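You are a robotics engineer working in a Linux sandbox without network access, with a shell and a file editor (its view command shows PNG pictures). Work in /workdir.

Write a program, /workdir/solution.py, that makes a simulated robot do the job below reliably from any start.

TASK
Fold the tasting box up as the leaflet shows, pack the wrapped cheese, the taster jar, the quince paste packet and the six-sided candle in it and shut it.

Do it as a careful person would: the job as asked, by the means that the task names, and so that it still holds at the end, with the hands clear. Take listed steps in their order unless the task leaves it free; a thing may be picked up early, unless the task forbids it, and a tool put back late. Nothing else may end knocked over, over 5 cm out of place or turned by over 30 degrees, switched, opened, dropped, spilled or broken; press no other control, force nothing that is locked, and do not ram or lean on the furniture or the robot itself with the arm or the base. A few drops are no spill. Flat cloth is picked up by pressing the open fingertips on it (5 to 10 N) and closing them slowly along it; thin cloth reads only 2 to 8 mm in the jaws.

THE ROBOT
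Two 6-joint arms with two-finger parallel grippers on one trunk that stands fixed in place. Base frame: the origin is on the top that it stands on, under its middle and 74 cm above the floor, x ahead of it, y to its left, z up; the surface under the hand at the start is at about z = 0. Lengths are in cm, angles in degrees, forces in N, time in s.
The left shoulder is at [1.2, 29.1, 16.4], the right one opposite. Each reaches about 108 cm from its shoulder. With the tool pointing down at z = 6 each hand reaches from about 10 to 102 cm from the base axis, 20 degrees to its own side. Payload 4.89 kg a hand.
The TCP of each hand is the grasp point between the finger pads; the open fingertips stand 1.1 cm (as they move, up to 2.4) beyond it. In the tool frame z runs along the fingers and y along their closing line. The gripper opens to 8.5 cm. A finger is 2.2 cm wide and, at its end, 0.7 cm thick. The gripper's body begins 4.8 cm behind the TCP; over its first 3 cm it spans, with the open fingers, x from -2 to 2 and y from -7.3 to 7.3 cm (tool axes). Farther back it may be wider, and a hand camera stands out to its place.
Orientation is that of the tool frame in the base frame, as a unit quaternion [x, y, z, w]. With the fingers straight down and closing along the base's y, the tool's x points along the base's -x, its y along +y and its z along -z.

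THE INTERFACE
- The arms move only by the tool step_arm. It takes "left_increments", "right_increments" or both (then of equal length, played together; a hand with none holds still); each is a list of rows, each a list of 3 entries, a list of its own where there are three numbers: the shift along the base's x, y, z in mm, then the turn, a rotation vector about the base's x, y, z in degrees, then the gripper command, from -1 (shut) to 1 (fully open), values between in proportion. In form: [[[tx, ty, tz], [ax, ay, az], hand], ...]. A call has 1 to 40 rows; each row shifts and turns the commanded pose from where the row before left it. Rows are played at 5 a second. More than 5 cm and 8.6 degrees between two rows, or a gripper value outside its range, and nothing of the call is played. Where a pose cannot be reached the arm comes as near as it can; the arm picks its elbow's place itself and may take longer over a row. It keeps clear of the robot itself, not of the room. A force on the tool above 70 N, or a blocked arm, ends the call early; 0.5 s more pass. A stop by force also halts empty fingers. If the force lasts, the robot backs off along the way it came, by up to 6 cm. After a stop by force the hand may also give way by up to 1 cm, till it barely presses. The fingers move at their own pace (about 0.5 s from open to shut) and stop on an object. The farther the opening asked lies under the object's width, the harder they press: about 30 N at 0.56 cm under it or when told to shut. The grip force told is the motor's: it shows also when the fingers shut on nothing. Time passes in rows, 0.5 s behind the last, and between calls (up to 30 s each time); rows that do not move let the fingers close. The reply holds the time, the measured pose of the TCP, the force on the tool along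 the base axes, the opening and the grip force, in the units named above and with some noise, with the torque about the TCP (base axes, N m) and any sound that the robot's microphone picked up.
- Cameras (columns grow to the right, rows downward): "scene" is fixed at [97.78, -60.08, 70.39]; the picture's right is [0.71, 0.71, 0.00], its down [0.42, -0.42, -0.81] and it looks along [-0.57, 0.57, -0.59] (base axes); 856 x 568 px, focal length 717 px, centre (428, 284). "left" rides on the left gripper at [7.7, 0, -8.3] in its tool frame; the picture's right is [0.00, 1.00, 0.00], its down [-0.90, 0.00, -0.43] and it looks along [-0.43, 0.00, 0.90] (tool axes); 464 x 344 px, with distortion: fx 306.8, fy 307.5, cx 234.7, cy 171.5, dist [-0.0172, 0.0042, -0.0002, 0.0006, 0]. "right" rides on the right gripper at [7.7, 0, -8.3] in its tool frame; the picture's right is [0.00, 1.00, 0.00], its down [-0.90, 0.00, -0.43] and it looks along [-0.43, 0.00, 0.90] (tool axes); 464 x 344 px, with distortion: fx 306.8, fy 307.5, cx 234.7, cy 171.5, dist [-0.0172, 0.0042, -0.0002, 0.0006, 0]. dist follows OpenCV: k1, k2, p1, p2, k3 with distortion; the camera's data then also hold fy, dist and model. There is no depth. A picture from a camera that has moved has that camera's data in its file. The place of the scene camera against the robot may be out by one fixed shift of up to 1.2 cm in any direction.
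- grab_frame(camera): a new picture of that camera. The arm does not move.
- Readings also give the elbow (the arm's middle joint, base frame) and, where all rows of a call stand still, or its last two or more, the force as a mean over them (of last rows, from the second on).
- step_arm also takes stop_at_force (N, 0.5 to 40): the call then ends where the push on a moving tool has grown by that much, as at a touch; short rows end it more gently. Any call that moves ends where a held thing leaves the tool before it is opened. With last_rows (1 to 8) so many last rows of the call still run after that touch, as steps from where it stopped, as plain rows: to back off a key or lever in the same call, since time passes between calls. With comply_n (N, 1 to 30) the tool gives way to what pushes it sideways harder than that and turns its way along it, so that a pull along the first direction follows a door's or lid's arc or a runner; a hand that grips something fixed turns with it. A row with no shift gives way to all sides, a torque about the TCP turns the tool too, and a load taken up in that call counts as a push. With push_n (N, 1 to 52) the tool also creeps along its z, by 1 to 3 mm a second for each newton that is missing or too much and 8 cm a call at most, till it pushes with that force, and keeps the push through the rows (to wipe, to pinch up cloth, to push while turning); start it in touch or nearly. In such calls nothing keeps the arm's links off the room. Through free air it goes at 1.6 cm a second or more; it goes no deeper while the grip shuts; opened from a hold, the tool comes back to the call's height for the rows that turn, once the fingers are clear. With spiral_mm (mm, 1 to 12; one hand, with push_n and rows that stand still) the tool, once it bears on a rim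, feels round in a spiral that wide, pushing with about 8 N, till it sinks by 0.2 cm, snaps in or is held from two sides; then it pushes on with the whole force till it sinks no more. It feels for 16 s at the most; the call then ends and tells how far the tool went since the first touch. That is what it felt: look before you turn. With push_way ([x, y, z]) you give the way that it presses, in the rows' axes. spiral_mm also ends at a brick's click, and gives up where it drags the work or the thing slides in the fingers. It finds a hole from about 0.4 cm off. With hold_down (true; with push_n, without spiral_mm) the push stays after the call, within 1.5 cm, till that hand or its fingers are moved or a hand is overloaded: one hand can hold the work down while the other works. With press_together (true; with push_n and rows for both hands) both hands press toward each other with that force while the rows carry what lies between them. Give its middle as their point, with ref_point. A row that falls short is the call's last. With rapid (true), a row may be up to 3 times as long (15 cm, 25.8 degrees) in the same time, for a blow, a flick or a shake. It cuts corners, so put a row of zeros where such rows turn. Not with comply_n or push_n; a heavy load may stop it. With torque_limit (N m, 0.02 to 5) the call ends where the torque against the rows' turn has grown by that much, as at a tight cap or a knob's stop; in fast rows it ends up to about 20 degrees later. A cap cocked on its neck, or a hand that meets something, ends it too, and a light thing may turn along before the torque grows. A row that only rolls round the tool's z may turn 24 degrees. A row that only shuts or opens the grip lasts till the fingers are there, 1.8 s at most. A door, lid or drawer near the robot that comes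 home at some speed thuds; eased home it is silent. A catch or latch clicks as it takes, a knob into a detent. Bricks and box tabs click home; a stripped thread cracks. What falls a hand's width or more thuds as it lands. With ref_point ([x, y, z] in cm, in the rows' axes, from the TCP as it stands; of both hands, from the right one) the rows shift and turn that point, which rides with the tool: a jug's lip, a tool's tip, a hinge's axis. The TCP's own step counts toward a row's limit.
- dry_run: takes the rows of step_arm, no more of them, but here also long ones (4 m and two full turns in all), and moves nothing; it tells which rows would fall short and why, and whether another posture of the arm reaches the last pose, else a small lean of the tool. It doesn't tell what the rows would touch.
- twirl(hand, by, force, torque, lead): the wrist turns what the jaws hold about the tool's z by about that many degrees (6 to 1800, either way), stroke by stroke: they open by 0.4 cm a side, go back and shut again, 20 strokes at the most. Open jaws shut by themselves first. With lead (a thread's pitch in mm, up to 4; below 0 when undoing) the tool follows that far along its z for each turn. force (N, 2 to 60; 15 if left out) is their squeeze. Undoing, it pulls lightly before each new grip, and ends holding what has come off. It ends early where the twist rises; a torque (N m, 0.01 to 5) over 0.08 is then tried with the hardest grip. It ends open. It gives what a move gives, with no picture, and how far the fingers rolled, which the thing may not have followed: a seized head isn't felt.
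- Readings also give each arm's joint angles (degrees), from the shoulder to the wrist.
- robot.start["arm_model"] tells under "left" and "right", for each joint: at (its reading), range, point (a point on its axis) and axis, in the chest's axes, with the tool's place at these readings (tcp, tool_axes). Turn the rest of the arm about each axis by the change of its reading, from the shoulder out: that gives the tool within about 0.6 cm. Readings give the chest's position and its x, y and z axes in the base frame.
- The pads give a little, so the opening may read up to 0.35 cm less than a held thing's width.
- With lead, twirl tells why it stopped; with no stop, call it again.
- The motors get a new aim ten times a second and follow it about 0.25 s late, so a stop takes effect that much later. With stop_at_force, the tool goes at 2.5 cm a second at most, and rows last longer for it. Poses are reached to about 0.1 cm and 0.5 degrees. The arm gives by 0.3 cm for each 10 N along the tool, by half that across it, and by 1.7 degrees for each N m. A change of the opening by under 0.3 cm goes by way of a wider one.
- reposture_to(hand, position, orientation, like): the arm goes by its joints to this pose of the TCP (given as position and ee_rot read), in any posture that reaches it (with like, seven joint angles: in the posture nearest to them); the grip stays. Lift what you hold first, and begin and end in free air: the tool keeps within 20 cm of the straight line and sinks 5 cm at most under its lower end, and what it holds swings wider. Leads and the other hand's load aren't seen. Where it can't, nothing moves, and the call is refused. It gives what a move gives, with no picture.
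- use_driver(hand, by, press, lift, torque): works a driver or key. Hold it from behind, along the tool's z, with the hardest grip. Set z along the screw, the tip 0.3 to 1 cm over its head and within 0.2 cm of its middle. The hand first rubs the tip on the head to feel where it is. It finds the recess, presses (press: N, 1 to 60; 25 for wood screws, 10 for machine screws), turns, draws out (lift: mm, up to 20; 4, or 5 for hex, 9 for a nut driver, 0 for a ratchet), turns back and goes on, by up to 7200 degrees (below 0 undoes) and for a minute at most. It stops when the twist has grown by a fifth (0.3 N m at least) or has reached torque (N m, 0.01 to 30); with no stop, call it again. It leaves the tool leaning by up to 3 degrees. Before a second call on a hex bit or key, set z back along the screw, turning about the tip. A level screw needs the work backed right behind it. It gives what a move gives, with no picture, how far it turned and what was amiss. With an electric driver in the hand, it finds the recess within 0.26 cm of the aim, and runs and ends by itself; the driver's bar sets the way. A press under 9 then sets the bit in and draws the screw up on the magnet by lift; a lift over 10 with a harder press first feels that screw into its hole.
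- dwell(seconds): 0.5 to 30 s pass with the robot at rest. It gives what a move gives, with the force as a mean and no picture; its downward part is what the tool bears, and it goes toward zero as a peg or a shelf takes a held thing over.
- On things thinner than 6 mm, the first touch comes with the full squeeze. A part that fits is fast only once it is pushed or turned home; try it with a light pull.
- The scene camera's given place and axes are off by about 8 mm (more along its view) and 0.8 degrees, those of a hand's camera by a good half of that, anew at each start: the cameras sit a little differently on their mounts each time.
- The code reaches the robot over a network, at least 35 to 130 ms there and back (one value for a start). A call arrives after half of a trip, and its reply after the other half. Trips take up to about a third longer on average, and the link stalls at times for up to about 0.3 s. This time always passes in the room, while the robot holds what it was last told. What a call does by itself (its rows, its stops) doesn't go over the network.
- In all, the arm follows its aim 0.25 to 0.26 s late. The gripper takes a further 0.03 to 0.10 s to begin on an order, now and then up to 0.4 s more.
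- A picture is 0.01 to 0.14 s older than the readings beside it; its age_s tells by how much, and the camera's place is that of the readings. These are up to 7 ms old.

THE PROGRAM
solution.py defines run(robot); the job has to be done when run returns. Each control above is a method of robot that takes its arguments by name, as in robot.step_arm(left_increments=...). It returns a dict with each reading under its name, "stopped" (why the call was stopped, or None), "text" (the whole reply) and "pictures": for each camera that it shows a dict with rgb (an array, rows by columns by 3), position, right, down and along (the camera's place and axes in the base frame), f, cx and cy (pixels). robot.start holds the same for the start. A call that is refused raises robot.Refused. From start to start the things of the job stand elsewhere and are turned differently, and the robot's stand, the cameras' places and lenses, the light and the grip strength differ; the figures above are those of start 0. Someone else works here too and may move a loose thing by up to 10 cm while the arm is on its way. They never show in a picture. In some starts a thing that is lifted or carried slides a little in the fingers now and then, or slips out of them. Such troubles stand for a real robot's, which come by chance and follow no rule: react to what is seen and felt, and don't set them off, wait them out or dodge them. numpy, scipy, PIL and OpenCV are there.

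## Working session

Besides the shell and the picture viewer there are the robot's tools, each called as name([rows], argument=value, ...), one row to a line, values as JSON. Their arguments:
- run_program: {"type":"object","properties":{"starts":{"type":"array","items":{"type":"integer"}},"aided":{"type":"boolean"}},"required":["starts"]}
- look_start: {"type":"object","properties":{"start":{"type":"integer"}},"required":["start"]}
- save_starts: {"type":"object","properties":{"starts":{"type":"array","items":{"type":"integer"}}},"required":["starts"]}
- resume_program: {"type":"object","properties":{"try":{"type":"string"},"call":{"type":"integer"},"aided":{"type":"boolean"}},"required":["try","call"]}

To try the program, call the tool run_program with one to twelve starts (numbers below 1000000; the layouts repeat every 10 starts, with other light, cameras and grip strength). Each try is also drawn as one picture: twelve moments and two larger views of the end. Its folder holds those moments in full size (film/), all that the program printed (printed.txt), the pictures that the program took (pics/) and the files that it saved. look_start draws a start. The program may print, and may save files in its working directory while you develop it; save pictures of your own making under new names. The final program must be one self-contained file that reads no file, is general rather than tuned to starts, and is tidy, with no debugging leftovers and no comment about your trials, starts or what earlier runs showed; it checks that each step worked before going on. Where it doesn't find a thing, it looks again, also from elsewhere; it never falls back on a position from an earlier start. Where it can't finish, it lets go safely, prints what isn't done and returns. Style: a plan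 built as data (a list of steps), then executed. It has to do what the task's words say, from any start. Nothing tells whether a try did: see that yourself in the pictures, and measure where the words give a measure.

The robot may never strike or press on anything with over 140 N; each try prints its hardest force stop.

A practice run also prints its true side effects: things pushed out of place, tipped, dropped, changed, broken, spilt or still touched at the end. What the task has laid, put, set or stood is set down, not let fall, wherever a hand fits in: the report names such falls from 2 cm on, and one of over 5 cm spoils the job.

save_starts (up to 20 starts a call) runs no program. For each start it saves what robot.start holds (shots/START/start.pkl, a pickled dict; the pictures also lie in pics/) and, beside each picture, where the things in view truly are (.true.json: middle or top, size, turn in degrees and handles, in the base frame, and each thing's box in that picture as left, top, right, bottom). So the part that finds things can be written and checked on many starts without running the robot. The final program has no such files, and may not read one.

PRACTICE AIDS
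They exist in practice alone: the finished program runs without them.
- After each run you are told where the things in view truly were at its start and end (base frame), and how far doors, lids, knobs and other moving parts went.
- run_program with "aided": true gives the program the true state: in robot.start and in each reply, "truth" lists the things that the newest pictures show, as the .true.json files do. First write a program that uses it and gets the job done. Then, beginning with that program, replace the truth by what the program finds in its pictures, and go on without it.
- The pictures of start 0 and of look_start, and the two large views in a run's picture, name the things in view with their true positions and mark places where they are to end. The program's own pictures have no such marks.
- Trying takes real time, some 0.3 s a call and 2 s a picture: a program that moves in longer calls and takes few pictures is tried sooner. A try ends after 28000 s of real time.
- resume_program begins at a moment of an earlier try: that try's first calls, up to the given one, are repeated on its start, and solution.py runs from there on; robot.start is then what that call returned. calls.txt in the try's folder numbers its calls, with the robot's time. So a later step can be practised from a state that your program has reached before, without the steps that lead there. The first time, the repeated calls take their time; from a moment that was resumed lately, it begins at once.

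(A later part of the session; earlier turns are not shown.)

```bash
cd /workdir; cat src/g_job.py
```

```text
# ---------------------------------------------------------------- doing the job

SPREADS = {'base': 4, 'back wall': 10, 'lid': 8, 'flap': 8}        # how far resting angles may be off; others: 3
DRAG = .68                                                         # the blank follows a fingertip on it by this share


class Job:
    """The robot at work: looking, getting about, and what the steps have in common."""

    def __init__(self, robot):
        self.robot, self.arms, self.room = robot, Arms(robot), Room()
        self.fixes = {camera: np.zeros(6) for camera in CAMERAS}
        self.in_touch = set()

    # ---- getting about

    def balls_of(self, hand):
        return arm_balls(hand, [self.arms.pose(hand)])[0]

    def clear_at(self, hand, poses, second=None):
        """How clear an arm would be at some poses of all that is known, and of the second arm's balls."""
        B, clear = self.room.clear_at(hand, poses, self.room.slabs(self.room.things, box=True))
        return clear if second is None else np.fmin(clear, apart(B, second))

    def travel(self, hand, goal):
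        """Takes a hand to a pose through free air; tells whether there was a way."""
        for _ in range(3):
            start = self.arms.pose(hand)
            if np.linalg.norm(start.p - goal.p) < .4 and np.linalg.norm(start.R - goal.R) < .03:
                break
            for room in (2.2, 1., .2):
                path = self.room.route(hand, start, goal, self.balls_of(other(hand)), max(start.w, goal.w), room)
                if path is not None:
                    break
            else:
                return False
            q = np.vstack([np.linspace(a, b, 2 + int(np.abs(b - a).max() / 6))[1:] for a, b in zip(path, path[1:])])
            with suppress(OutOfReach):
                self.arms.go(hand, *(Pose(p, R, goal.w) for p, R in zip(*tool_at(hand, q))), speed=4.5, still=2)
            self.arms.settle(hand)
        if self.arms.aim[hand].w != goal.w:
            self.arms.shift(hand, 0, goal.w, still=2)
        return np.linalg.norm(self.arms.pose(hand).p - goal.p) < .4

    def make_way(self, hand, poses):
        """Moves an arm aside, if need be, so that the other hand can go to some poses."""
        q = np.array([joints(other(hand), pose.p, pose.R) for pose in (self.arms.pose(other(hand)), *poses)])
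        q = q[np.isfinite(q).all(1)]
        q = np.vstack([q[:1], *(np.linspace(a, b, 6)[1:] for a, b in zip(q, q[1:]))])
        wanted = balls(other(hand), q, np.full(len(q), OPEN))
        if apart(wanted, self.balls_of(hand)).min() > 4:
            return
        now = joints(hand, *self.arms.pose(hand)[:2])
        q = np.array([(a, b, c, b + c, 90, np.clip(now[5], -150, 150)) for a in range(-135, 136, 15) for b in (-45, -30, -15, 0, 15) for c in (70, 90, 110, 125)])
        B, clear = self.room.clearance(hand, q, np.full(len(q), OPEN), self.room.slabs(box=True))
        between = apart(B[:, None], wanted).min(1)
        cost = (np.linalg.norm((q - now)[:, :3], axis=1) - 8 * np.minimum(between, 14) - 40 * np.minimum(between, 2)
                + 999 * ((clear < 3) | (B[:, -1, 2] < 22)))
        if not any(self.travel(hand, Pose(*tool_at(hand, q[i]), self.arms.aim[hand].w)) for i in np.argsort(cost)[[0, 1, 3, 7, 15]]):
            raise NoWay(f'the {hand} arm cannot make way')

    def bring(self, goals, stay=None):
        """Takes hands to poses in free air; an arm that is in the way moves aside, unless it has to stay."""
        left = dict(goals)
        for _ in range(3):
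            for hand in [*left, *left]:
                if hand in left and self.travel(hand, left[hand]):
                    del left[hand]
            if not left:
                return
            hand = next(iter(left))
            if other(hand) == stay:
                break
            self.make_way(other(hand), [moved(left[hand], 8 * UP), left[hand]])
            left = {hand: goals[hand], **goals}
        raise NoWay('there is no way for the arms')

    def get_to(self, hand, pose, *later):
        """Takes one hand to a pose, with the other arm out of the way of that and of some later ones, if it can."""
        with suppress(NoWay):
            self.make_way(other(hand), [pose, *later])
            self.bring({hand: pose})
            return True
        return False

    def clearest(self, hand, poses, second=None):
        """The first of some poses that is well clear."""
        return poses[np.minimum(self.clear_at(hand, poses, second), 2.4).argmax()]

    def above(self, hand, pose, heights, second=None):
        return self.clearest(hand, [moved(pose, height * UP) for height in heights], second)

    def go(self, hand, *way, **options):
        """Moves along poses of the box's frame."""
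        return self.arms.go(hand, *(placed(self.room.place, pose) for pose in way), **options)

    def tip(self, hand):
        pose = self.arms.pose(hand)
        return take(self.room.place, pose.p + tip_length(pose.w) * pose.R[:, 2])

    def force(self, hand):
        return self.arms.force(hand) @ turn(self.room.place[2])

    def let_go(self, *hands):
        """Lifts hands off the box, and on to where their cameras overlook it."""
        for hand in hands:
            if hand in self.in_touch:
                self.arms.back_off(hand, 7 * UP)
                self.in_touch.remove(hand)
            self.arms.settle(hand)
            self.travel(hand, self.above(hand, self.arms.aim[hand], (10, 6, 3, 0), self.balls_of(other(hand))))

    def retreat(self):
        """After trouble: sets down what is held, opens the fingers a little and draws them back along themselves."""
        for hand in HANDS:
            pose, grips = self.arms.pose(hand), self.arms.last[hand + '_grasp_force'] > 5
            if hand not in self.in_touch and pose.p[2] < 32:
                self.arms.settle(hand)
                if grips and pose.w > 3:
                    self.arms.go(hand, moved(self.arms.aim[hand], -pose.p[2] * UP), speed=.5, still=0, stop_at_force=4)
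                self.arms.shift(hand, 0, min(OPEN, pose.w + 1.5) if grips and pose.w > .15 else None)
                self.arms.back_off(hand, -6 * pose.R[:, 2])
        self.let_go(*HANDS)

    # ---- looking

    def look(self, *cameras):
        poses = {hand: self.arms.pose(hand) for hand in HANDS}
        return [View(camera, self.robot.grab_frame(camera=camera)['pictures'][camera], poses, self.fixes) for camera in cameras]

    def look_at(self, hand, point, azimuth, height=31):
        """A view of a point by a hand's camera, as near as can be from the side of an azimuth."""
        hows = np.array(list(product((0, 20, 35), range(-180, 180, 20), range(-120, 121, 20))))
        poses = [leaning(point + height * UP + 11 * heading(azimuth + side) + height * sind(lean) * heading(azimuth + towards),
                         lean, azimuth + towards, side - towards, OPEN) for lean, towards, side in hows]
        cost = 3 * hows[:, 0] + np.abs(hows[:, 2]) + 999 * (self.clear_at(hand, poses) < 3)
        for i in np.argsort(cost)[:31:10]:
            if cost[i] < 999 and self.get_to(hand, poses[i]):
                return self.look(hand)
        return []

    def look_round(self, azimuths):
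        """Views from high up, with the hands turned to each of some azimuths."""
        views = []
        for azimuth in azimuths:
            self.bring({hand: Pose(np.array([34, 27, 45]) * MIRROR[hand], tool(-UP, -heading(azimuth) * MIRROR[hand]), OPEN)
                        for hand in HANDS})
            views += self.look(*HANDS)
        return views + self.look('scene')

    def search(self, views, pattern, cell, yaws, near=None, within=13, taken=()):
        """The score and place of a pattern, near a place or anywhere on the table, but not at places that are taken."""
        def allowed(spots):
            off = np.linalg.norm(spots[..., None, :] - barred[:, :2], axis=-1) - barred[:, 2]
            return (self.room.inside(spots) > -1) & (off > 1.5).all(-1)

        barred = np.vstack([FEET, *((x, y, 2.5) for x, y, _ in taken)])
        middle, half = self.room.table
        middle, half = (middle, np.abs(turn(middle[2])[:2, :2]) @ half) if near is None else (near, within)
        return match(views, pattern, np.column_stack([middle[:2] - half, middle[:2] + half]).ravel(), cell, yaws, allowed)

    def find_leaflet(self, views):
        score, place = self.search(views, leaflet_pattern(), 1, range(0, 360, 4))
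        if score > .3:
            self.room.set_leaflet(self.search(views, leaflet_pattern(), .5, place[2] + np.arange(-6, 7), place, 3)[1])
        return score > .3

    def find_thing(self, name, views, near=None):
        """Looks for a thing away from the other ones; tells whether it was found."""
        thing, room = THINGS[name], self.room
        others = [place for known, place in {**room.things, **room.packed_places()}.items() if known != name]
        place = self.search(views, thing_pattern(thing, .25), .5, np.arange(0, thing.period, 15), near, 13, others)[1]
        place = self.search(views, thing_pattern(thing, .1), .1, place[2] + np.arange(-12, 13, 3) * (thing.period > 15), place, 1)[1]
        found = self.search(views, thing_pattern(thing, .1, 0), .1, place[2:], place, .2)[0] > .56
        if found:
            room.things[name] = place
        return found

    def survey(self):
        """Finds the table and all on it, and sets the cameras' mounts right by the blank's outline."""
        room = self.room
        views = self.look('scene')
        self.arms.play({hand: [self.above(hand, moved(self.arms.aim[hand], -self.arms.aim[hand].p[2] * UP), (45, 40, 35))] for hand in HANDS})
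        for azimuths in ((90, 20, -50, -125, -175), (-150, -90, -15, 55, 120)):
            views += self.look_round(azimuths)
            room.set_table(*find_table(views))
            score, place = self.search(views, box_pattern({}), 1, range(-180, 180, 4))
            if score < .5:
                continue
            room.place = fit_box(views, place, {}, {}, (2, 1, .5, .3), CAMERAS).place
            if all([self.find_leaflet(views)] + [self.find_thing(name, views) for name in ('candle', 'cheese', 'quince paste', 'jar')]):
                break
        if room.place is None:
            raise Trouble('the box was not found')
        for hand, (y, side) in product(HANDS, ((-8, 80), (22, -80))):
            point = put(room.place, y * Y)
            home = SHOULDER * MIRROR[hand] - point
            views += self.look_at(hand, point, np.degrees(np.arctan2(home[1], home[0])) + side)
        room.place = fit_box(views, room.place, {}, {}, (1, .5, .3, .3), CAMERAS).place

    def measure(self, views, unsure):
        """Fits the box's place and angles to some views; tells whether they show enough of it."""
        room = self.room
        loose = {name: SPREADS.get(name, 3) for name in [*room.angles, *unsure, *['base'] * ('back wall' in room.angles)]
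                 if name in unsure or name not in room.locked}
        place, angles = search_box(views, room.inside, room.place, room.angles, loose, unsure)
        fit = fit_box(views, place, angles, loose)
        if fit.share < .25 or fit.count < 30 or max(fit.doubt['x'], fit.doubt['y'], fit.doubt['yaw'] / 4) > .15:
            return False
        room.place, room.angles = fit.place, fit.angles
        return True

    def locate(self, unsure=(), near=None):
        """Finds the box's place and angles anew; hands that are free look from elsewhere if need be."""
        views = self.look(*CAMERAS)
        for hand, azimuth in [(None, 0), *product([hand for hand in HANDS if not self.in_touch], (90, 270))]:
            views += self.look_at(hand, put(self.room.place, 5 * Y), azimuth) if hand else []
            if self.measure(views, list(unsure)):
                break
        else:
            raise Trouble('the box cannot be seen well enough')
        if near is not None and np.abs((self.room.place - near) * [1, 1, .4]).max() > 1.5:
            raise Trouble('the box has moved')

    # ---- what the steps have in common

    def take_up(self, step, choice):
        """Brings the hands near to where a step begins and finds the box from there."""
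        place, hand, second = self.room.place, choice.hand, other(choice.hand)
        way = [placed(place, pose) for pose in choice.ways[0]]
        if choice.helps[0]:
            seat = placed(place, choice.helps[0][0])
            seats = [moved(seat, height * UP) for height in ((8, 6, 4, 2) if seat.p[2] < 9 else (0, 3))]
        else:
            self.make_way(second, way)
            seat, seats = self.arms.pose(second), [self.arms.pose(second)]
        poses = [moved(way[0], height * UP) for height in (12, 8, 4, 0)]
        seated, *hovering = arm_balls(second, [seat, *seats])
        clear = np.minimum(np.minimum(self.clear_at(second, seats)[:, None], self.clear_at(hand, poses, seated)),
                           [self.clear_at(hand, poses, some) for some in hovering])
        i, j = np.unravel_index(np.minimum(clear, 2.4).argmax(), clear.shape)
        goals = {second: seats[i], hand: poses[j]}
        self.bring(goals)
        self.locate(near=place)
        self.bring(goals)

    def hold_down(self, hand, seat):
        self.go(hand, moved(seat, 1.4 * UP))
        if not self.arms.touch(hand, -2.5 * UP):
            raise Trouble('the holding hand felt no card')
        self.in_touch.add(hand)
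        self.arms.press(hand, -UP, 48, hold_down=True, comply_n=2)

    def feel_table(self, hand, pose):
        """The height to ask of fingertips, now just over a pose, so that they brush the table."""
        self.arms.touch(hand, placed(self.room.place, moved(pose, -.4 * UP)).p - self.arms.aim[hand].p)
        floor = self.tip(hand)[2] - .06
        if floor < -.2:
            self.go(hand, pose, still=3)
            floor = -self.tip(hand)[2]
        return floor

    def skim(self, hand, pose, inward):
        """Comes up to the card's edge, which a pose just touches, clear of the table: fingertips would judder on it."""
        self.go(hand, *(moved(pose, up * UP - out * inward) for out, up in ((.7, .17), (.1, .17), (.1, .08), (.1, 0))), speed=.3)

    def bear_on(self, hand, pose, inward, load):
        """Presses fingers on the card's edge, which a pose just touches; gives how far past it they aim."""
        depth = load / 35
        for _ in range(7):
            self.go(hand, moved(pose, depth * inward), speed=CREEP, still=3)
            lack = load + self.force(hand) @ inward
            if -.17 * load < lack < .1 * load:
                return depth
            depth += min(.3, (lack + .5) / 30)
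        raise Trouble("the fingers did not get a purchase on the card's edge")

    # ---- moving the box and the things

    def drag(self, hand, grip, place, move, what, lift=0.):
        """Pinches an upright edge of something at a place and makes a move with it."""
        self.arms.go(hand, placed(place, grip), speed=1.5)
        self.arms.shift(hand, 0, 0, still=4)
        if not .1 < self.arms.width(hand) < 1:
            raise Trouble(f'the fingers missed {what}')
        way = [placed(place + t * move, moved(grip, lift * UP, 0)) for t in steps(0, 1, .04)]
        self.arms.go(hand, *way, moved(way[-1], -lift * UP), speed=1, still=2)
        self.arms.shift(hand, 0, grip.w, still=2)

    def stroke(self, goal):
        """Slides the box towards a goal: by a side wall, or by a fingertip on it while it is flat."""
        room = self.room
        walls = [side for side in (RIGHT, LEFT) if room.angles.get(f'{SIDE_NAME[side]} side', 0) > 70]
        move = goal - room.place
        if walls:
            grips = [leaning((side * 9.3, y, 3.4), lean, *how, 2.4) for lean in (0, 20, 38) for side in walls
                     for y in (0, -5, 5) for how in product((90, 270), (0, 180))]
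            grips = [way[0] for way in sparing([[moved(grip, up * UP) for up in (0, 4, 8, 12)] for grip in grips], [room.angles])]
        else:
            grips = [leaning((0, y, CARD), lean, *how) for lean in (5, 22, 40) for y in (0, 5)
                     for how in product(range(0, 360, 45), range(0, 360, 90))]
            move = move * [1, 1, 0] * min(1 / DRAG, 14 / np.linalg.norm(move[:2]))
        hand, grip, part = room.best_stroke(grips, room.place, move, box_slabs(NOWHERE, room.angles), room.slabs())
        place, move = room.place, part * move
        if not part or not self.get_to(hand, self.above(hand, placed(place, grip), (14, 10, 7)),
                                       *(placed(place + t * move, moved(grip, up * UP)) for t in (0, .5, 1) for up in (0, 12))):
            raise Trouble('no hand can slide the box')
        self.locate(near=place)
        self.bring({hand: placed(room.place, moved(grip, 7 * UP))})
        if walls:
            self.drag(hand, grip, room.place, move, 'the side wall')
        else:
            self.go(hand, moved(grip, 1.4 * UP))
            self.arms.touch(hand, -2.5 * UP)
            self.arms.press(hand, -UP, 12)
            self.arms.shift(hand, move, speed=.8, push_n=12, push_way=[0, 0, -1])
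        room.place = room.place + move * (1 if walls else DRAG)
        self.in_touch.add(hand)
        self.let_go(hand)
        self.locate()

    def slide(self, goal):
        room = self.room
        for name in compress(list(room.things), room.in_the_way(goal[None])[0]):
            self.park(name, goal)
        for _ in range(7):
            left = (goal - room.place) * [1, 1, .4 if room.angles else 0]
            if np.abs(left).max() < .8:
                break
            self.stroke(goal)

    def move_leaflet(self, goal):
        """Carries the leaflet by its top edge, just over the table."""
        room = self.room
        for _ in range(6):
            self.find_leaflet(self.look(*CAMERAS) + self.look_at(HANDS[int(room.leaflet[1] < 0)], put(room.leaflet, 14 * UP - 4 * Y), room.leaflet[2] - 90))
            place = room.leaflet
            if np.abs((goal - place) * [1, 1, .2]).max() < 2.5:
                return
            hand, grip, part = room.leaflet_stroke(goal)
            move = part * (goal - place)
            if not part or not self.get_to(hand, placed(place, moved(grip, 7 * UP)), *(placed(place + t * move, grip) for t in (0, .5, 1))):
                break
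            try:
                self.drag(hand, grip, place, move, 'the leaflet', .8)
                self.arms.back_off(hand, 7 * UP)
                room.set_leaflet(place + move)
            except Trouble as trouble:
                print(trouble)
                self.retreat()
        raise Trouble('the leaflet cannot be moved')

    def reach_for(self, name, goals, grips):
        """Brings a hand over a thing and sees it from there; gives the hand, its grip, the thing's place and a goal."""
        room, period, sure = self.room, THINGS[name].period, False
        for _ in range(4):
            for hand, grip, start, goal in room.carries(name, goals, grips)[:5]:
                wide = placed(start, moved(grip, w=OPEN))
                overs = [moved(wide, height * unit(UP - slant * wide.R[:, 2])) for slant in (3, 1, 0) for height in (15, 12, 10)]
                if self.get_to(hand, self.clearest(hand, overs),
                               *(placed(place, moved(grip, up * UP)) for place in (start, goal) for up in (0, 12))):
                    break
            else:
                return None
            seen = self.find_thing(name, self.look(hand), start) or sure
            if not seen:
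                self.seek(name)
            sure = np.linalg.norm((room.things[name] - start)[:2]) < 1.5
            if seen and sure:
                spin = (room.things[name][2] - start[2] + period / 2) % period - period / 2
                return hand, grip, np.array([*room.things[name][:2], start[2] + spin]), goal
        raise Trouble(f'the {name} does not stay put')

    def carry(self, name, goals, grips):
        """Takes a thing to one of some goals; tells whether a hand could reach both."""
        room, arms = self.room, self.arms
        found = self.reach_for(name, goals, grips)
        if not found:
            return False
        hand, grip, place, goal = found
        wide, tight = moved(grip, w=min(OPEN, grip.w + 2)), moved(grip, w=grip.w - 1)
        arms.go(hand, placed(place, moved(wide, 6 * UP)))
        if arms.go(hand, placed(place, wide), speed=.5, stop_at_force=6):
            raise Trouble(f'the fingers came down on something by the {name}')
        arms.go(hand, placed(place, tight), still=4)
        del room.things[name]
        try:
            self.check_held(hand, name, grip.w)
            arms.shift(hand, 8 * UP)
            self.check_held(hand, name, grip.w)
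            arrived = self.travel(hand, placed(goal, moved(tight, 8 * UP)))
            self.check_held(hand, name, grip.w)
            if not arrived or not self.set_down(hand, goal, tight):
                self.bring({hand: placed(place, moved(tight, 8 * UP))})
                self.set_down(hand, place, tight)
            else:
                place = goal
            arms.shift(hand, 0, grip.w + 1, still=3)
            arms.back_off(hand, 8 * UP)
        finally:
            room.things[name] = place
        return place is goal

    def set_down(self, hand, place, grip):
        """Lowers a held thing till it touches; tells whether it got down to the table or the tray's floor."""
        if self.arms.go(hand, placed(place, moved(grip, 1.8 * UP)), speed=.5, still=0, stop_at_force=5):
            return False
        self.arms.touch(hand, -2.5 * UP)
        return True

    def check_held(self, hand, name, width):
        if abs(self.arms.width(hand) - width) > .75:
            raise Trouble(f'the {name} is not in the fingers')

    def seek(self, name):
        """Looks for a thing that is not where it was, from farther and farther off."""
        room = self.room
        near = room.things.get(name)
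        if near is not None:
            hand = HANDS[int(near[1] < 0)]
            if self.find_thing(name, self.look_at(hand, near * [1, 1, 0], 180, 36) + self.look('scene'), near):
                return
        if not self.find_thing(name, self.look_round((90, 20, -50, -125))):
            raise Trouble(f'the {name} was not found')

    def park(self, name, goal, hands=HANDS):
        """Sets a thing down out of the box's way, where an upright hand can take it again."""
        goals = self.room.free_places(name, goal, hands)
        if not len(goals) or not self.carry(name, goals, all_grasps(name)):
            raise Trouble(f'the {name} cannot be moved to a better place')

    def pack(self, name, slots):
        room, upright = self.room, [grasp(name, roll=roll) for roll in (0, 180)]
        if name not in room.things:
            self.seek(name)
        goals = np.array([[*put(room.place, slot * [1, 1, 0])[:2], room.place[2] + slot[2]] for slot in slots])
        if not self.carry(name, goals, upright):
            self.park(name, room.place, [hand for hand in HANDS if room.clear_at(hand, [placed(goal, upright[0]) for goal in goals], room.slabs())[1].max() > TIGHT])
            if not self.carry(name, goals, upright):
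                raise Trouble(f'no hand can pack the {name}')
        hand = min(HANDS, key=lambda hand: np.linalg.norm(self.arms.pose(hand).p - goals[0] * [1, 1, 0]))
        self.let_go(hand)
        if not self.find_thing(name, self.look(hand), goals[0]):
            self.seek(name)
        spot = take(room.place, room.things[name] * [1, 1, 0])
        if np.abs(spot).max() < 7:
            room.packed[name] = spot
            del room.things[name]

    def arrange(self, coming):
        """The way to do the next step; the box is slid and things are put aside if they have to be."""
        room, step, slides = self.room, coming[0], 0
        if len(coming) == 1 and room.leaflet_home is not None:
            room.kept_free = [room.leaflet + t * (room.leaflet_home - room.leaflet) for t in steps(0, 1, .1)]
        for _ in range(10):
            loose = [name for name in room.things if name != getattr(step, 'thing', None)]
            choice, bare = room.choose(step, loose), room.choose(step, [])
            afresh = not slides and room.failures in (2, 4)
            if afresh or not slides and (not bare or bare.score < ROOMY) or not bare and slides < 3:
                slides += 1
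                goal = room.better_place(coming, steps(-60, 60, 7.5), 4 * afresh) if room.angles else room.better_place(coming[:1], [0], 4 * afresh)
                if goal is not None:
                    self.slide(goal)
                elif not bare and room.leaflet_home is None and (aside := room.leaflet_aside()) is not None:
                    room.leaflet_home, slides = room.leaflet, 0
                    self.move_leaflet(aside)
            elif choice:
                return choice
            elif bare and loose:
                self.park(min(loose, key=lambda name: (room.choose(step, [name]) or (0,))[0]), room.place)
        raise Trouble('there is no room for it')

    def do(self, coming):
        """Does the first of the coming steps and checks it; tells whether it came off in a few tries."""
        step = coming[0]
        for self.room.failures in range(6):
            try:
                step.do(self, self.arrange(coming))
                self.locate(step.accepts)
                if step.done(self.room):
                    return True
                print(f'{step.name}: it did not stay')
            except Trouble as trouble:
                print(f'{step.name}: {trouble}')
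                self.retreat()
                self.locate(step.accepts)
        return False


def run(robot):
    angles = {}
    for step in PLAN:
        step.prepare(angles)
        angles = step.after
    job, coming = Job(robot), list(PLAN)
    try:
        job.survey()
        while coming and job.do(coming):
            del coming[0]
        if job.room.leaflet_home is not None and not coming:
            job.move_leaflet(job.room.leaflet_home)
    except (Trouble, robot.Refused) as trouble:
        print(trouble)
    if coming:
        job.retreat()
        print('Not done: ' + '; '.join(step.name for step in coming))
```

```bash
cd /workdir; cat src/f_steps.py
```

```text
# ---------------------------------------------------------------- the steps, in the box's frame

CREEP = .09                 # cm a row, for fingertips that are on the table


class Crease:
    """Hand poses at a crease: u runs outward from it, z up and s along it."""

    def __init__(self, at, out, along=(0, 0)):
        self.at, self.out, self.along = (np.array([*v, 0.]) for v in (at, out, along))

    def pose(self, u, z, s, lean, inner, camera, w):
        across = self.out * cosd(lean) - UP * sind(lean)
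        return tip_pose(self.at + u * self.out + z * UP + s * self.along + inner * across,
                        -UP * cosd(lean) - self.out * sind(lean), camera, w)

    def edgewise(self, u, z, lean, camera):
        """Shut fingers with the tip of their narrow inner side at u, z."""
        return self.pose(u, z, 0, lean, FINGER / 2, camera * self.out, 0.)

    def astride(self, u, z, w, lean=0., s=0.):
        """Fingers that open across the crease, with the tip of the inner pad at u, z, s."""
        return self.pose(u, z, s, lean, w / 2, self.along, w)


def shape(poses):
    return np.array([hand_balls(pose.p, pose.R[:, 0], pose.R[:, 2], pose.w) for pose in poses])


def sparing(ways, states):
    """Those ways on which all of a hand but its fingertips keeps clear of the table and of the box in some states."""
    B, slabs = np.array([shape(way) for way in ways]), [slab for angles in states for slab in box_slabs(NOWHERE, angles)]
    return list(compress(ways, (np.minimum(slab_gap(B, slabs), B[..., 2]) - RADII[HAND])[..., ~FINGERS[HAND]].min((1, 2)) > .3))


def leaving_room(helps, way, states=(), least=1.5):
    """Those ways of a second hand that also keep clear of the first hand's way."""
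    helps, first = sparing(helps, states), shape(way)
    return [some for some in helps if gap(shape(some)[:, None], RADII[HAND], first, RADII[HAND]).min() > least]


def helpers(tips, way, states, leans=(12, 30), least=1.5):
    """The ways in which a second hand can have its fingertips on one of some points."""
    hows = product(leans, tips, range(0, 360, 45), range(0, 360, 90))
    return leaving_room([[leaning(tip, lean, *how)] for lean, tip, *how in hows], way, states, least)


class Step:
    """A piece of work on the box, as a rule by one hand while the other holds the box down."""
    leaves = {}             # the angles that it leaves panels at
    passes = ()             # other angles on the way there
    accepts = {}            # the ranges that those must then lie in
    rests = [(x, y, 0) for x in (-5, 5) for y in (-6, 9)]       # points that must lie on the table

    def prepare(self, before):
        self.before, self.after = before, {**before, **self.leaves}
        self.states = [before, *({**before, **angles} for angles in self.passes), self.after]
        corners = [panel_corners(angles) for angles in self.states]
        self.sweep = Footprint(outlines(self.states, [name for name in PANELS if np.ptp([c[name] for c in corners], axis=0).max() > 1]))
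        self.footprint = Footprint(outlines(self.states))
        self.tall = [slab for angles in self.states for slab in box_slabs(NOWHERE, angles) if slab[0][2] > 6]
        self.options = list(self.variants())

    def do(self, job, choice):
        job.take_up(self, choice)
        self.start(job, choice)
        self.work(job, choice.hand, choice.how, choice)
        job.room.angles = dict(self.after)
        job.let_go(choice.hand, other(choice.hand))

    def start(self, job, choice):
        job.hold_down(other(choice.hand), choice.helps[0][0])
        job.measure(job.look(*CAMERAS), ())

    def done(self, room):
        return all(low <= room.angles.get(name, 0) <= high for name, (low, high) in self.accepts.items())


class Fold(Step):
    """Lifts a panel by its edge and folds it far over, so that it springs back to where it belongs."""

    def __init__(self, panel, at, length, top, dwell, rest, holds):
        self.name, self.panel = f'fold up the {panel}', panel
        self.crease, self.length = Crease(at, PANELS[panel].out), length
        self.top, self.dwell, self.holds = top, dwell, holds
        self.leaves, self.passes, self.accepts = {panel: rest}, [{panel: top - 4}], {panel: (rest - 22, rest + 25)}
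        if PANELS[panel].parent == 'lid':
            self.rests = [(x, y, 0) for x in (-5, 5) for y in (3, 29)]
        else:
            self.leaves.update({name: -40 for name in PANELS if PANELS[name].parent == panel})

    def behind(self, r, angle, camera):
        """The fingertips on the panel's outer face, r from the crease."""
        lean = np.interp(angle, [30, 60, 100, 150], [0, 12, 12, 0])
        off = np.interp(angle, [0, 70], [0, CARD / 2])
        return self.crease.edgewise(r * cosd(angle) + off * sind(angle), r * sind(angle) + off * (1 - cosd(angle)), lean, camera)

    def variants(self):
        for camera in (1, -1):
            way = [self.crease.edgewise(self.length + 1.2, z, 0, camera) for z in (8, 0)]
            way += [self.behind(self.length - 1.1, angle, camera) for angle in (60, self.top)]
            yield Variant(camera, [Part(way, helpers(self.holds, way, self.states, (12, 27, 42)))])

    def work(self, job, hand, camera, choice):
        L, inner = self.length, self.length - 1.1

        def beside(z):
            return self.crease.edgewise(L + .7, z, 0, camera)

        job.go(hand, beside(8), beside(.7))
        floor = job.feel_table(hand, beside(0))
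        edge, r = self.crease.edgewise(L, floor, 0, camera), L - .4
        job.skim(hand, edge, -self.crease.out)
        if job.room.angles.get(self.panel, 0) < 20:
            r = L - job.bear_on(hand, edge, -self.crease.out, 14.5)
            job.go(hand, *(self.behind(r, angle, camera) for angle in steps(3, 27, 3)))
            job.go(hand, beside(r * sind(27)), beside(.8))
            job.skim(hand, edge, -self.crease.out)
            r += .1
        job.go(hand, self.crease.edgewise(r, floor, 0, camera), speed=CREEP, still=2)
        job.go(hand, *(self.behind(np.interp(angle, [30, 70], [r, inner]), angle, camera)
                       for angle in [*steps(3, 30, 3), *steps(34, self.top, 5)]), still=3)
        aim = self.top
        for _ in range(self.dwell):
            tip = job.tip(hand) - self.crease.at
            aim += self.top - 2 - np.degrees(np.arctan2(tip[2] - CARD / 2, tip @ self.crease.out - FINGER / 2))
            job.go(hand, self.behind(inner, aim, camera), still=3)
        job.go(hand, *(self.behind(inner, angle, camera) for angle in steps(self.top, 50, 10)),
               self.crease.edgewise(L, 8, 0, camera))


class TuckEar(Step):
    """Sweeps an ear far into the box, low down, so that its soft side wall does not give way."""

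    def __init__(self, side, end, top, rest):
        self.panel = f'{SIDE_NAME[side]} {END_NAME[end]} ear'
        self.name, self.side, self.end, self.top = f'tuck in the {self.panel}', side, end, top
        self.crease = Crease((side * SIDE_X, end * EAR_Y), (side, 0), (0, end))
        self.leaves, self.passes, self.accepts = {self.panel: rest}, [{self.panel: 20}], {self.panel: (60, 120)}

    def behind(self, angle, camera, up=0.):
        off = FINGER / 2 * abs(cosd(angle)) + .7 * abs(sind(angle)) + CARD / 2
        u, s = off * cosd(angle) - 4.3 * sind(angle), off * sind(angle) + 4.3 * cosd(angle)
        return self.crease.pose(u, 1.3 + up, s, np.interp(angle, [45, 135], [14, -8]), 0, camera * self.crease.out, 0.)

    def variants(self):
        for camera in (1, -1):
            way = [self.behind(-65, camera, 7)] + [self.behind(angle, camera) for angle in (-65, 0, 80, self.top)]
            yield Variant(camera, [Part(way, helpers([(-3 * self.side, -3 * self.end, CARD)], way, self.states))])

    def work(self, job, hand, camera, choice):
        job.go(hand, self.behind(-65, camera, 7), self.behind(-65, camera))
        job.go(hand, *(self.behind(angle, camera) for angle in steps(-55, self.top, 8)), still=8)
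        job.go(hand, *(self.behind(angle, camera) for angle in steps(140, 65, 15)), self.behind(65, camera, 7))


class Raise(Step):
    """Takes a chain of panels by its side edge, turns it upright about its first crease and lets it down again."""

    def __init__(self, panel, r, edge, load, top, upright, rest, hold):
        self.name, self.panel, self.r, self.edge, self.load = f'fold up the {panel}', panel, r, edge, load
        self.top, self.hold = top, hold
        self.leaves, self.passes, self.accepts = {panel: rest}, [{panel: 45}, upright], {panel: (rest - 14, rest + 20)}

    def at(self, angle, side, camera, out=0., up=0.):
        panel = PANELS[self.panel]
        tip = [side * (self.edge + FINGER / 2 + out), panel.at[1] + panel.out[1] * self.r * cosd(angle), self.r * sind(angle) + up]
        return tip_pose(tip, -UP, camera * X)

    def variants(self):
        for how in product((RIGHT, LEFT), (1, -1)):
            way = [self.at(0, *how, 1, 8)] + [self.at(angle, *how, 1) for angle in (0, 45, self.top)]
            yield Variant(how, [Part(way, helpers([self.hold], way, self.states))])

    def lift(self, job, hand, how, first, load):
        """Takes the edge where it stands at a first angle; tells whether it stayed on the fingers till it was upright."""
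        inward = -how[0] * X
        way = turn(job.room.place[2]) @ inward
        job.go(hand, self.at(first, *how, .7, 8), self.at(first, *how, .7, .7))
        up = max(-2, .3 - self.r * sind(first)) if first else job.feel_table(hand, self.at(0, *how, .7))
        job.skim(hand, self.at(first, *how, 0, up), inward)
        job.go(hand, self.at(first, *how, -.1, up), speed=CREEP)
        job.arms.press(hand, way, load)

        def felt():
            return job.force(hand) @ inward < -load / 3

        def carry(a, b, pace):
            job.go(hand, *(self.at(angle, *how, -.1, up) for angle in steps(a, b, np.degrees(pace / self.r))), still=3,
                   push_n=load, push_way=list(way))
            return felt()

        held = felt() and carry(first, 40, .4) and carry(40, 62, .4) and carry(62, self.top, .6)
        if held:
            carry(self.top, self.leaves[self.panel] - np.degrees(up / self.r), .7)
        job.arms.back_off(hand, way * (abs(job.tip(hand)[0]) - self.edge - FINGER / 2 - 1.2))
        job.arms.shift(hand, 6 * UP)
        return held

    def work(self, job, hand, how, choice):
        for again in range(3):
            first = job.room.angles.get(self.panel, 0)
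            if self.lift(job, hand, how, min(first, 38) * (first > 10 and again < 2), self.load + again):
                return
            job.measure(job.look(*CAMERAS), list(self.accepts))
        raise Trouble(f'the {self.panel} slips off the fingers')


class RollFront(Step):
    """Rolls the inner wall over the ears and down; the other hand then presses its tabs home."""
    name = 'roll the inner wall over and click its tabs home'
    leaves = {'front wall': 90, 'wall top': 90, 'inner wall': 90, 'right side': 90, 'left side': 90,
              'right front ear': 90, 'left front ear': 90}
    accepts = {'front wall': (80, 100)}
    SPRUNG = {'front wall': 52, 'wall top': 40, 'inner wall': 62}

    @staticmethod
    def way(camera, rolled=False):
        crease = Crease((2.5 * camera, FRONT_Y), (0, -1), (camera, 0))
        if rolled:
            way = [crease.astride(u, z, OPEN, 25) for u, z in ((-1, 13), (-2.7, 7.6), (-7.2, 7.2))]
        else:
            way = [crease.astride(12.5, 9.5, 4, 25), crease.astride(11.7, 5.2, 4, 25)]
            way += [crease.astride(9.3 * cosd(angle) + .7 * sind(angle), 9.3 * sind(angle), 4, 25) for angle in steps(35, 90, 5)]
        for angle in steps(95 if rolled else 5, 160, 5):
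            top = min(90, angle)
            u = -.62 * sind(top) - 3.7 * sind(angle) + np.interp(angle, [0, 65], [.8, CARD / 2]) * cosd(angle)
            z = 5.45 + .62 * cosd(top) + np.interp(angle, [0, 60], [3.3, 3.7]) * cosd(angle) + CARD / 2 * sind(angle)
            lean = np.interp(angle, [90, 135, 160], [25, 10, 0])
            outer = .17 + np.interp(angle, [75, 105], [.7, 0])
            way.append(crease.astride(u, z, max(4 if angle < 60 else 0, (outer - u) / cosd(lean)), lean))
        return way + [crease.astride(-.7, 2, .85)]

    def variants(self):
        for camera in (1, -1):
            way = self.way(camera)
            key, tops = [way[i] for i in (0, 1, 13, 31, -1)], [(-x * camera, -9.35, 5.8) for x in (6, 7.5)]
            yield Variant(camera, [Part(key, helpers([(0, 3, CARD)], key, self.states)),
                                   Part(way[-1:], helpers(tops, way[-1:], [self.after], (15, 30, 45), .5))])

    def work(self, job, hand, camera, choice):
        way, second, top = self.way(camera, job.room.angles.get('inner wall', 0) > 20), other(hand), choice.helps[1][0]
        job.room.angles.update(self.SPRUNG)
        job.go(hand, *way[:-1])
        job.room.angles = dict(self.after)
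        self.draw_in(job, hand, way[-1])
        job.let_go(second)
        job.bring({second: placed(job.room.place, moved(top, 3 * UP))}, stay=hand)
        job.arms.heard.clear()
        for again in range(3):
            if again:
                self.draw_in(job, hand, way[-1])
            job.go(second, moved(top, 1.3 * UP))
            job.arms.touch(second, -2 * UP, 5)
            for force in (15, 28, 42):
                job.arms.press(second, -UP, force)
            job.arms.back_off(second, 4 * UP)
            if job.arms.heard.count('click') >= 2:
                break
        job.go(hand, moved(way[-1], w=4), still=2)
        job.go(hand, moved(way[-1], 7 * UP, 4))
        if job.arms.heard.count('click') < 2:
            job.room.angles.update(self.SPRUNG)
            raise Trouble('the tabs did not click')
        job.room.locked = set(self.leaves)

    @staticmethod
    def draw_in(job, hand, pinch):
        """Squeezes the two walls together and lifts, till the tabs have come over the base to their slots."""
        job.go(hand, moved(pinch, .3 * Y, 0), still=3)
        for up in (.3, .6, .9, 1.2):
            close = job.arms.width(hand) < 1.05
            job.go(hand, moved(pinch, up * UP, 0), still=3)
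            if close:
                break
        job.go(hand, moved(pinch, up / 2 * UP), still=3)


class Pack(Step):
    """Sets a thing down in a quarter of the tray, with the fingers across that quarter's diagonal."""

    def __init__(self, thing, side, end):
        self.name, self.thing = f'pack the {thing}', thing
        self.slots = [np.array([3.7 * side, 3.7 * end, -45 * side * end + spin]) for spin in (0, 180)]

    def variants(self):
        for slot in self.slots:
            grip = placed(slot, grasp(self.thing))
            yield Variant(slot, [Part([moved(grip, 10 * UP), grip], None)])

    def do(self, job, choice):
        job.pack(self.thing, self.slots)

    def done(self, room):
        return self.thing in room.packed


def lid_point(wall, lid, a, n=0., x=0.):
    """The point a along the lid from its hinge and n off its outer face."""
    both = wall + lid
    return np.array([x, BACK_Y + WALL * cosd(wall) + a * cosd(both) + n * sind(both),
                     CARD / 2 + WALL * sind(wall) + a * sind(both) - n * cosd(both)])


class BendLid(Step):
    """Lifts the lid from under its flap and bends it far forward; the other hand keeps the box from sliding."""
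    name = 'fold the lid forward'
    leaves, accepts = {'back wall': 50, 'lid': 30}, {'back wall': (36, 75), 'lid': (15, 60)}
    passes = [{'back wall': 45}, {'back wall': 90}, {'back wall': 90, 'lid': 62}]
    PATH = np.array([(0, 0, 23, -1.1), (0, 0, 19.6, -1.1), (12, 0, 18.8, .3), (25, 3, 17.3, .9),       # back wall, lid,
                     (45, 7, 16.5, 1), (67, 8, 16.5, 1), (89, 10, 16.5, .9), (89, 36, 16.5, .9), (89, 62, 16.5, .9)])      # along, off

    def at(self, t, azimuth, roll):
        wall, lid, along, off = (np.interp(t, range(len(column)), column) for column in self.PATH.T)
        return leaning(lid_point(wall, lid, along, off), np.interp(wall + lid, [40, 100, 140], [50, 35, 20]), azimuth, roll)

    def variants(self):
        for how in product((90, 55, 125), (180, 130, 230)):
            way = [moved(self.at(0, *how), 7 * UP)] + [self.at(t, *how) for t in (0, 4, 6, 8)]
            yield Variant(how, [Part(way, helpers([(0, -11.3, 2.5)], way, self.states[3:4], (20, 35)))])

    def start(self, job, choice):
        job.go(other(choice.hand), moved(choice.helps[0][0], 8 * UP - Y), moved(choice.helps[0][0], -Y), choice.helps[0][0])

    def work(self, job, hand, how, choice):
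        job.go(hand, choice.ways[0][0], *(self.at(t, *how) for t in steps(0, 8, .2)), still=8)
        job.go(hand, *(self.at(t, *how) for t in steps(8, 4, .25)), moved(self.at(4, *how), 4 * Y + 2 * UP))
        job.go(other(hand), moved(choice.helps[0][0], -2 * Y), moved(choice.helps[0][0], 6 * UP - 2 * Y))


class Shut(Step):
    """One open hand brings back wall and lid home as a corner; the other tucks the flap in behind the front wall."""
    name = 'shut the box'
    leaves = {'back wall': 90, 'lid': 91, 'flap': 88, 'right back ear': 90, 'left back ear': 90}
    passes, accepts = [{'back wall': 90, 'lid': 45}], {'back wall': (82, 98), 'lid': (84, 99)}
    MEET = [(-11.5, 12.5), (-9.8, 10.5), (-8.3, 9.5), (-7.4, 9.3)]                      # the tucking fingertips' y, z
    TUCK = [(72, -7.6, 8.3), (76, -7.9, 7.3), (79, -8.2, 6.8), (81, -8.4, 6.6)]         # the lid's angle and y, z

    @staticmethod
    def corner(lid, camera, swing, back=-.1):
        """One fingertip on the upright back wall and the other on the lid."""
        leans = np.arange(0, 80, .1)
        lean = leans[np.abs((OPEN * sind(leans) - 1.8) * sind(lid) - (OPEN * cosd(leans) - .25) * cosd(lid)).argmin()]
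        along = -UP * cosd(lean) - Y * sind(lean)
        tip = np.array([0, 9.9 + back - OPEN / 2 * cosd(lean), 3.8 + OPEN / 2 * sind(lean)])
        return tip_pose(tip - FINGER / 2 * sind(abs(swing)) * along, along * cosd(swing) + X * sind(swing),
                        camera * (X * cosd(swing) - along * sind(swing)), OPEN)

    def variants(self):
        spots = [(-16, 13), (-16, 13), self.MEET[-1], self.TUCK[-1][1:]]
        tucks = [[leaning((0, y, z), 55, *how) for y, z in spots] for how in product((270, 240, 300), (90, 270))]
        for swing, camera in product((0, -30, 30), (1, -1)):
            way = [self.corner(40, camera, swing, 13)] + [self.corner(lid, camera, swing) for lid in (40, 68, 81)]
            yield Variant((camera, swing), [Part(way, leaving_room(tucks, way, least=0))])

    def start(self, job, choice):
        job.go(other(choice.hand), choice.helps[0][0])

    def work(self, job, hand, how, choice):
        second, waiting = other(hand), choice.helps[0][0]

        def tuck(y, z):
            return placed(job.room.place, moved(waiting, (y + 16) * Y + (z - 13) * UP))

        job.go(hand, self.corner(40, *how, 13))
        job.go(hand, *(self.corner(lid, *how) for lid in (40, 50, 60, 68)), speed=1, still=2)
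        job.arms.go(second, *(tuck(y, z) for y, z in self.MEET), speed=.7, still=2)
        for lid, y, z in self.TUCK:
            job.arms.play({hand: [placed(job.room.place, self.corner(lid, *how))], second: [tuck(y, z)]}, speed=.4, still=2)
        job.arms.go(second, tuck(-16, 10))
        for lid in (85, 88, 91, 93):
            job.go(hand, self.corner(lid, *how), speed=.4, still=3)
            if job.force(hand)[2] > 8 and lid < 91:
                job.go(hand, self.corner(60, *how), self.corner(40, *how), self.corner(40, *how, 13), speed=1.5)
                raise Trouble('the flap or a wing did not go in')
        job.go(hand, moved(self.corner(93, *how), 2 * Y + 6 * UP), speed=1)


PLAN = [
    *(Fold(f'{SIDE_NAME[side]} side', (side * SIDE_X, 0), 5.36, 163, 3, 91, [(-x * side, y, CARD) for x in (4, 2) for y in (-3.5, 3.5)])
      for side in (RIGHT, LEFT)),
    *(TuckEar(side, FRONT, top=154, rest=84) for side in (RIGHT, LEFT)),
    Raise('front wall', r=9.5, edge=8.69, load=9, top=87, upright={'front wall': 87}, rest=40, hold=(0, 3, CARD)),
    RollFront(),
    *(TuckEar(side, BACK, top=170, rest=93) for side in (RIGHT, LEFT)),
    Raise('back wall', r=19, edge=13.25, load=6.5, top=97, upright={'back wall': 88, 'lid': 13}, rest=4, hold=(0, -1, CARD)),
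    *(Fold(f'{SIDE_NAME[side]} wing', (side * WING_X, 25), 4.55, 167, 1, 90, [(-x * side, y, CARD) for x in (3.5, 1.5) for y in (21, 28)])
      for side in (RIGHT, LEFT)),
    Fold('flap', (0, FLAP_Y), 4.44, 107, 0, 56, [(0, 21, CARD)]),
    Pack('cheese', RIGHT, FRONT), Pack('jar', RIGHT, BACK), Pack('quince paste', LEFT, BACK), Pack('candle', LEFT, FRONT),
    BendLid(), Shut(),
]
```

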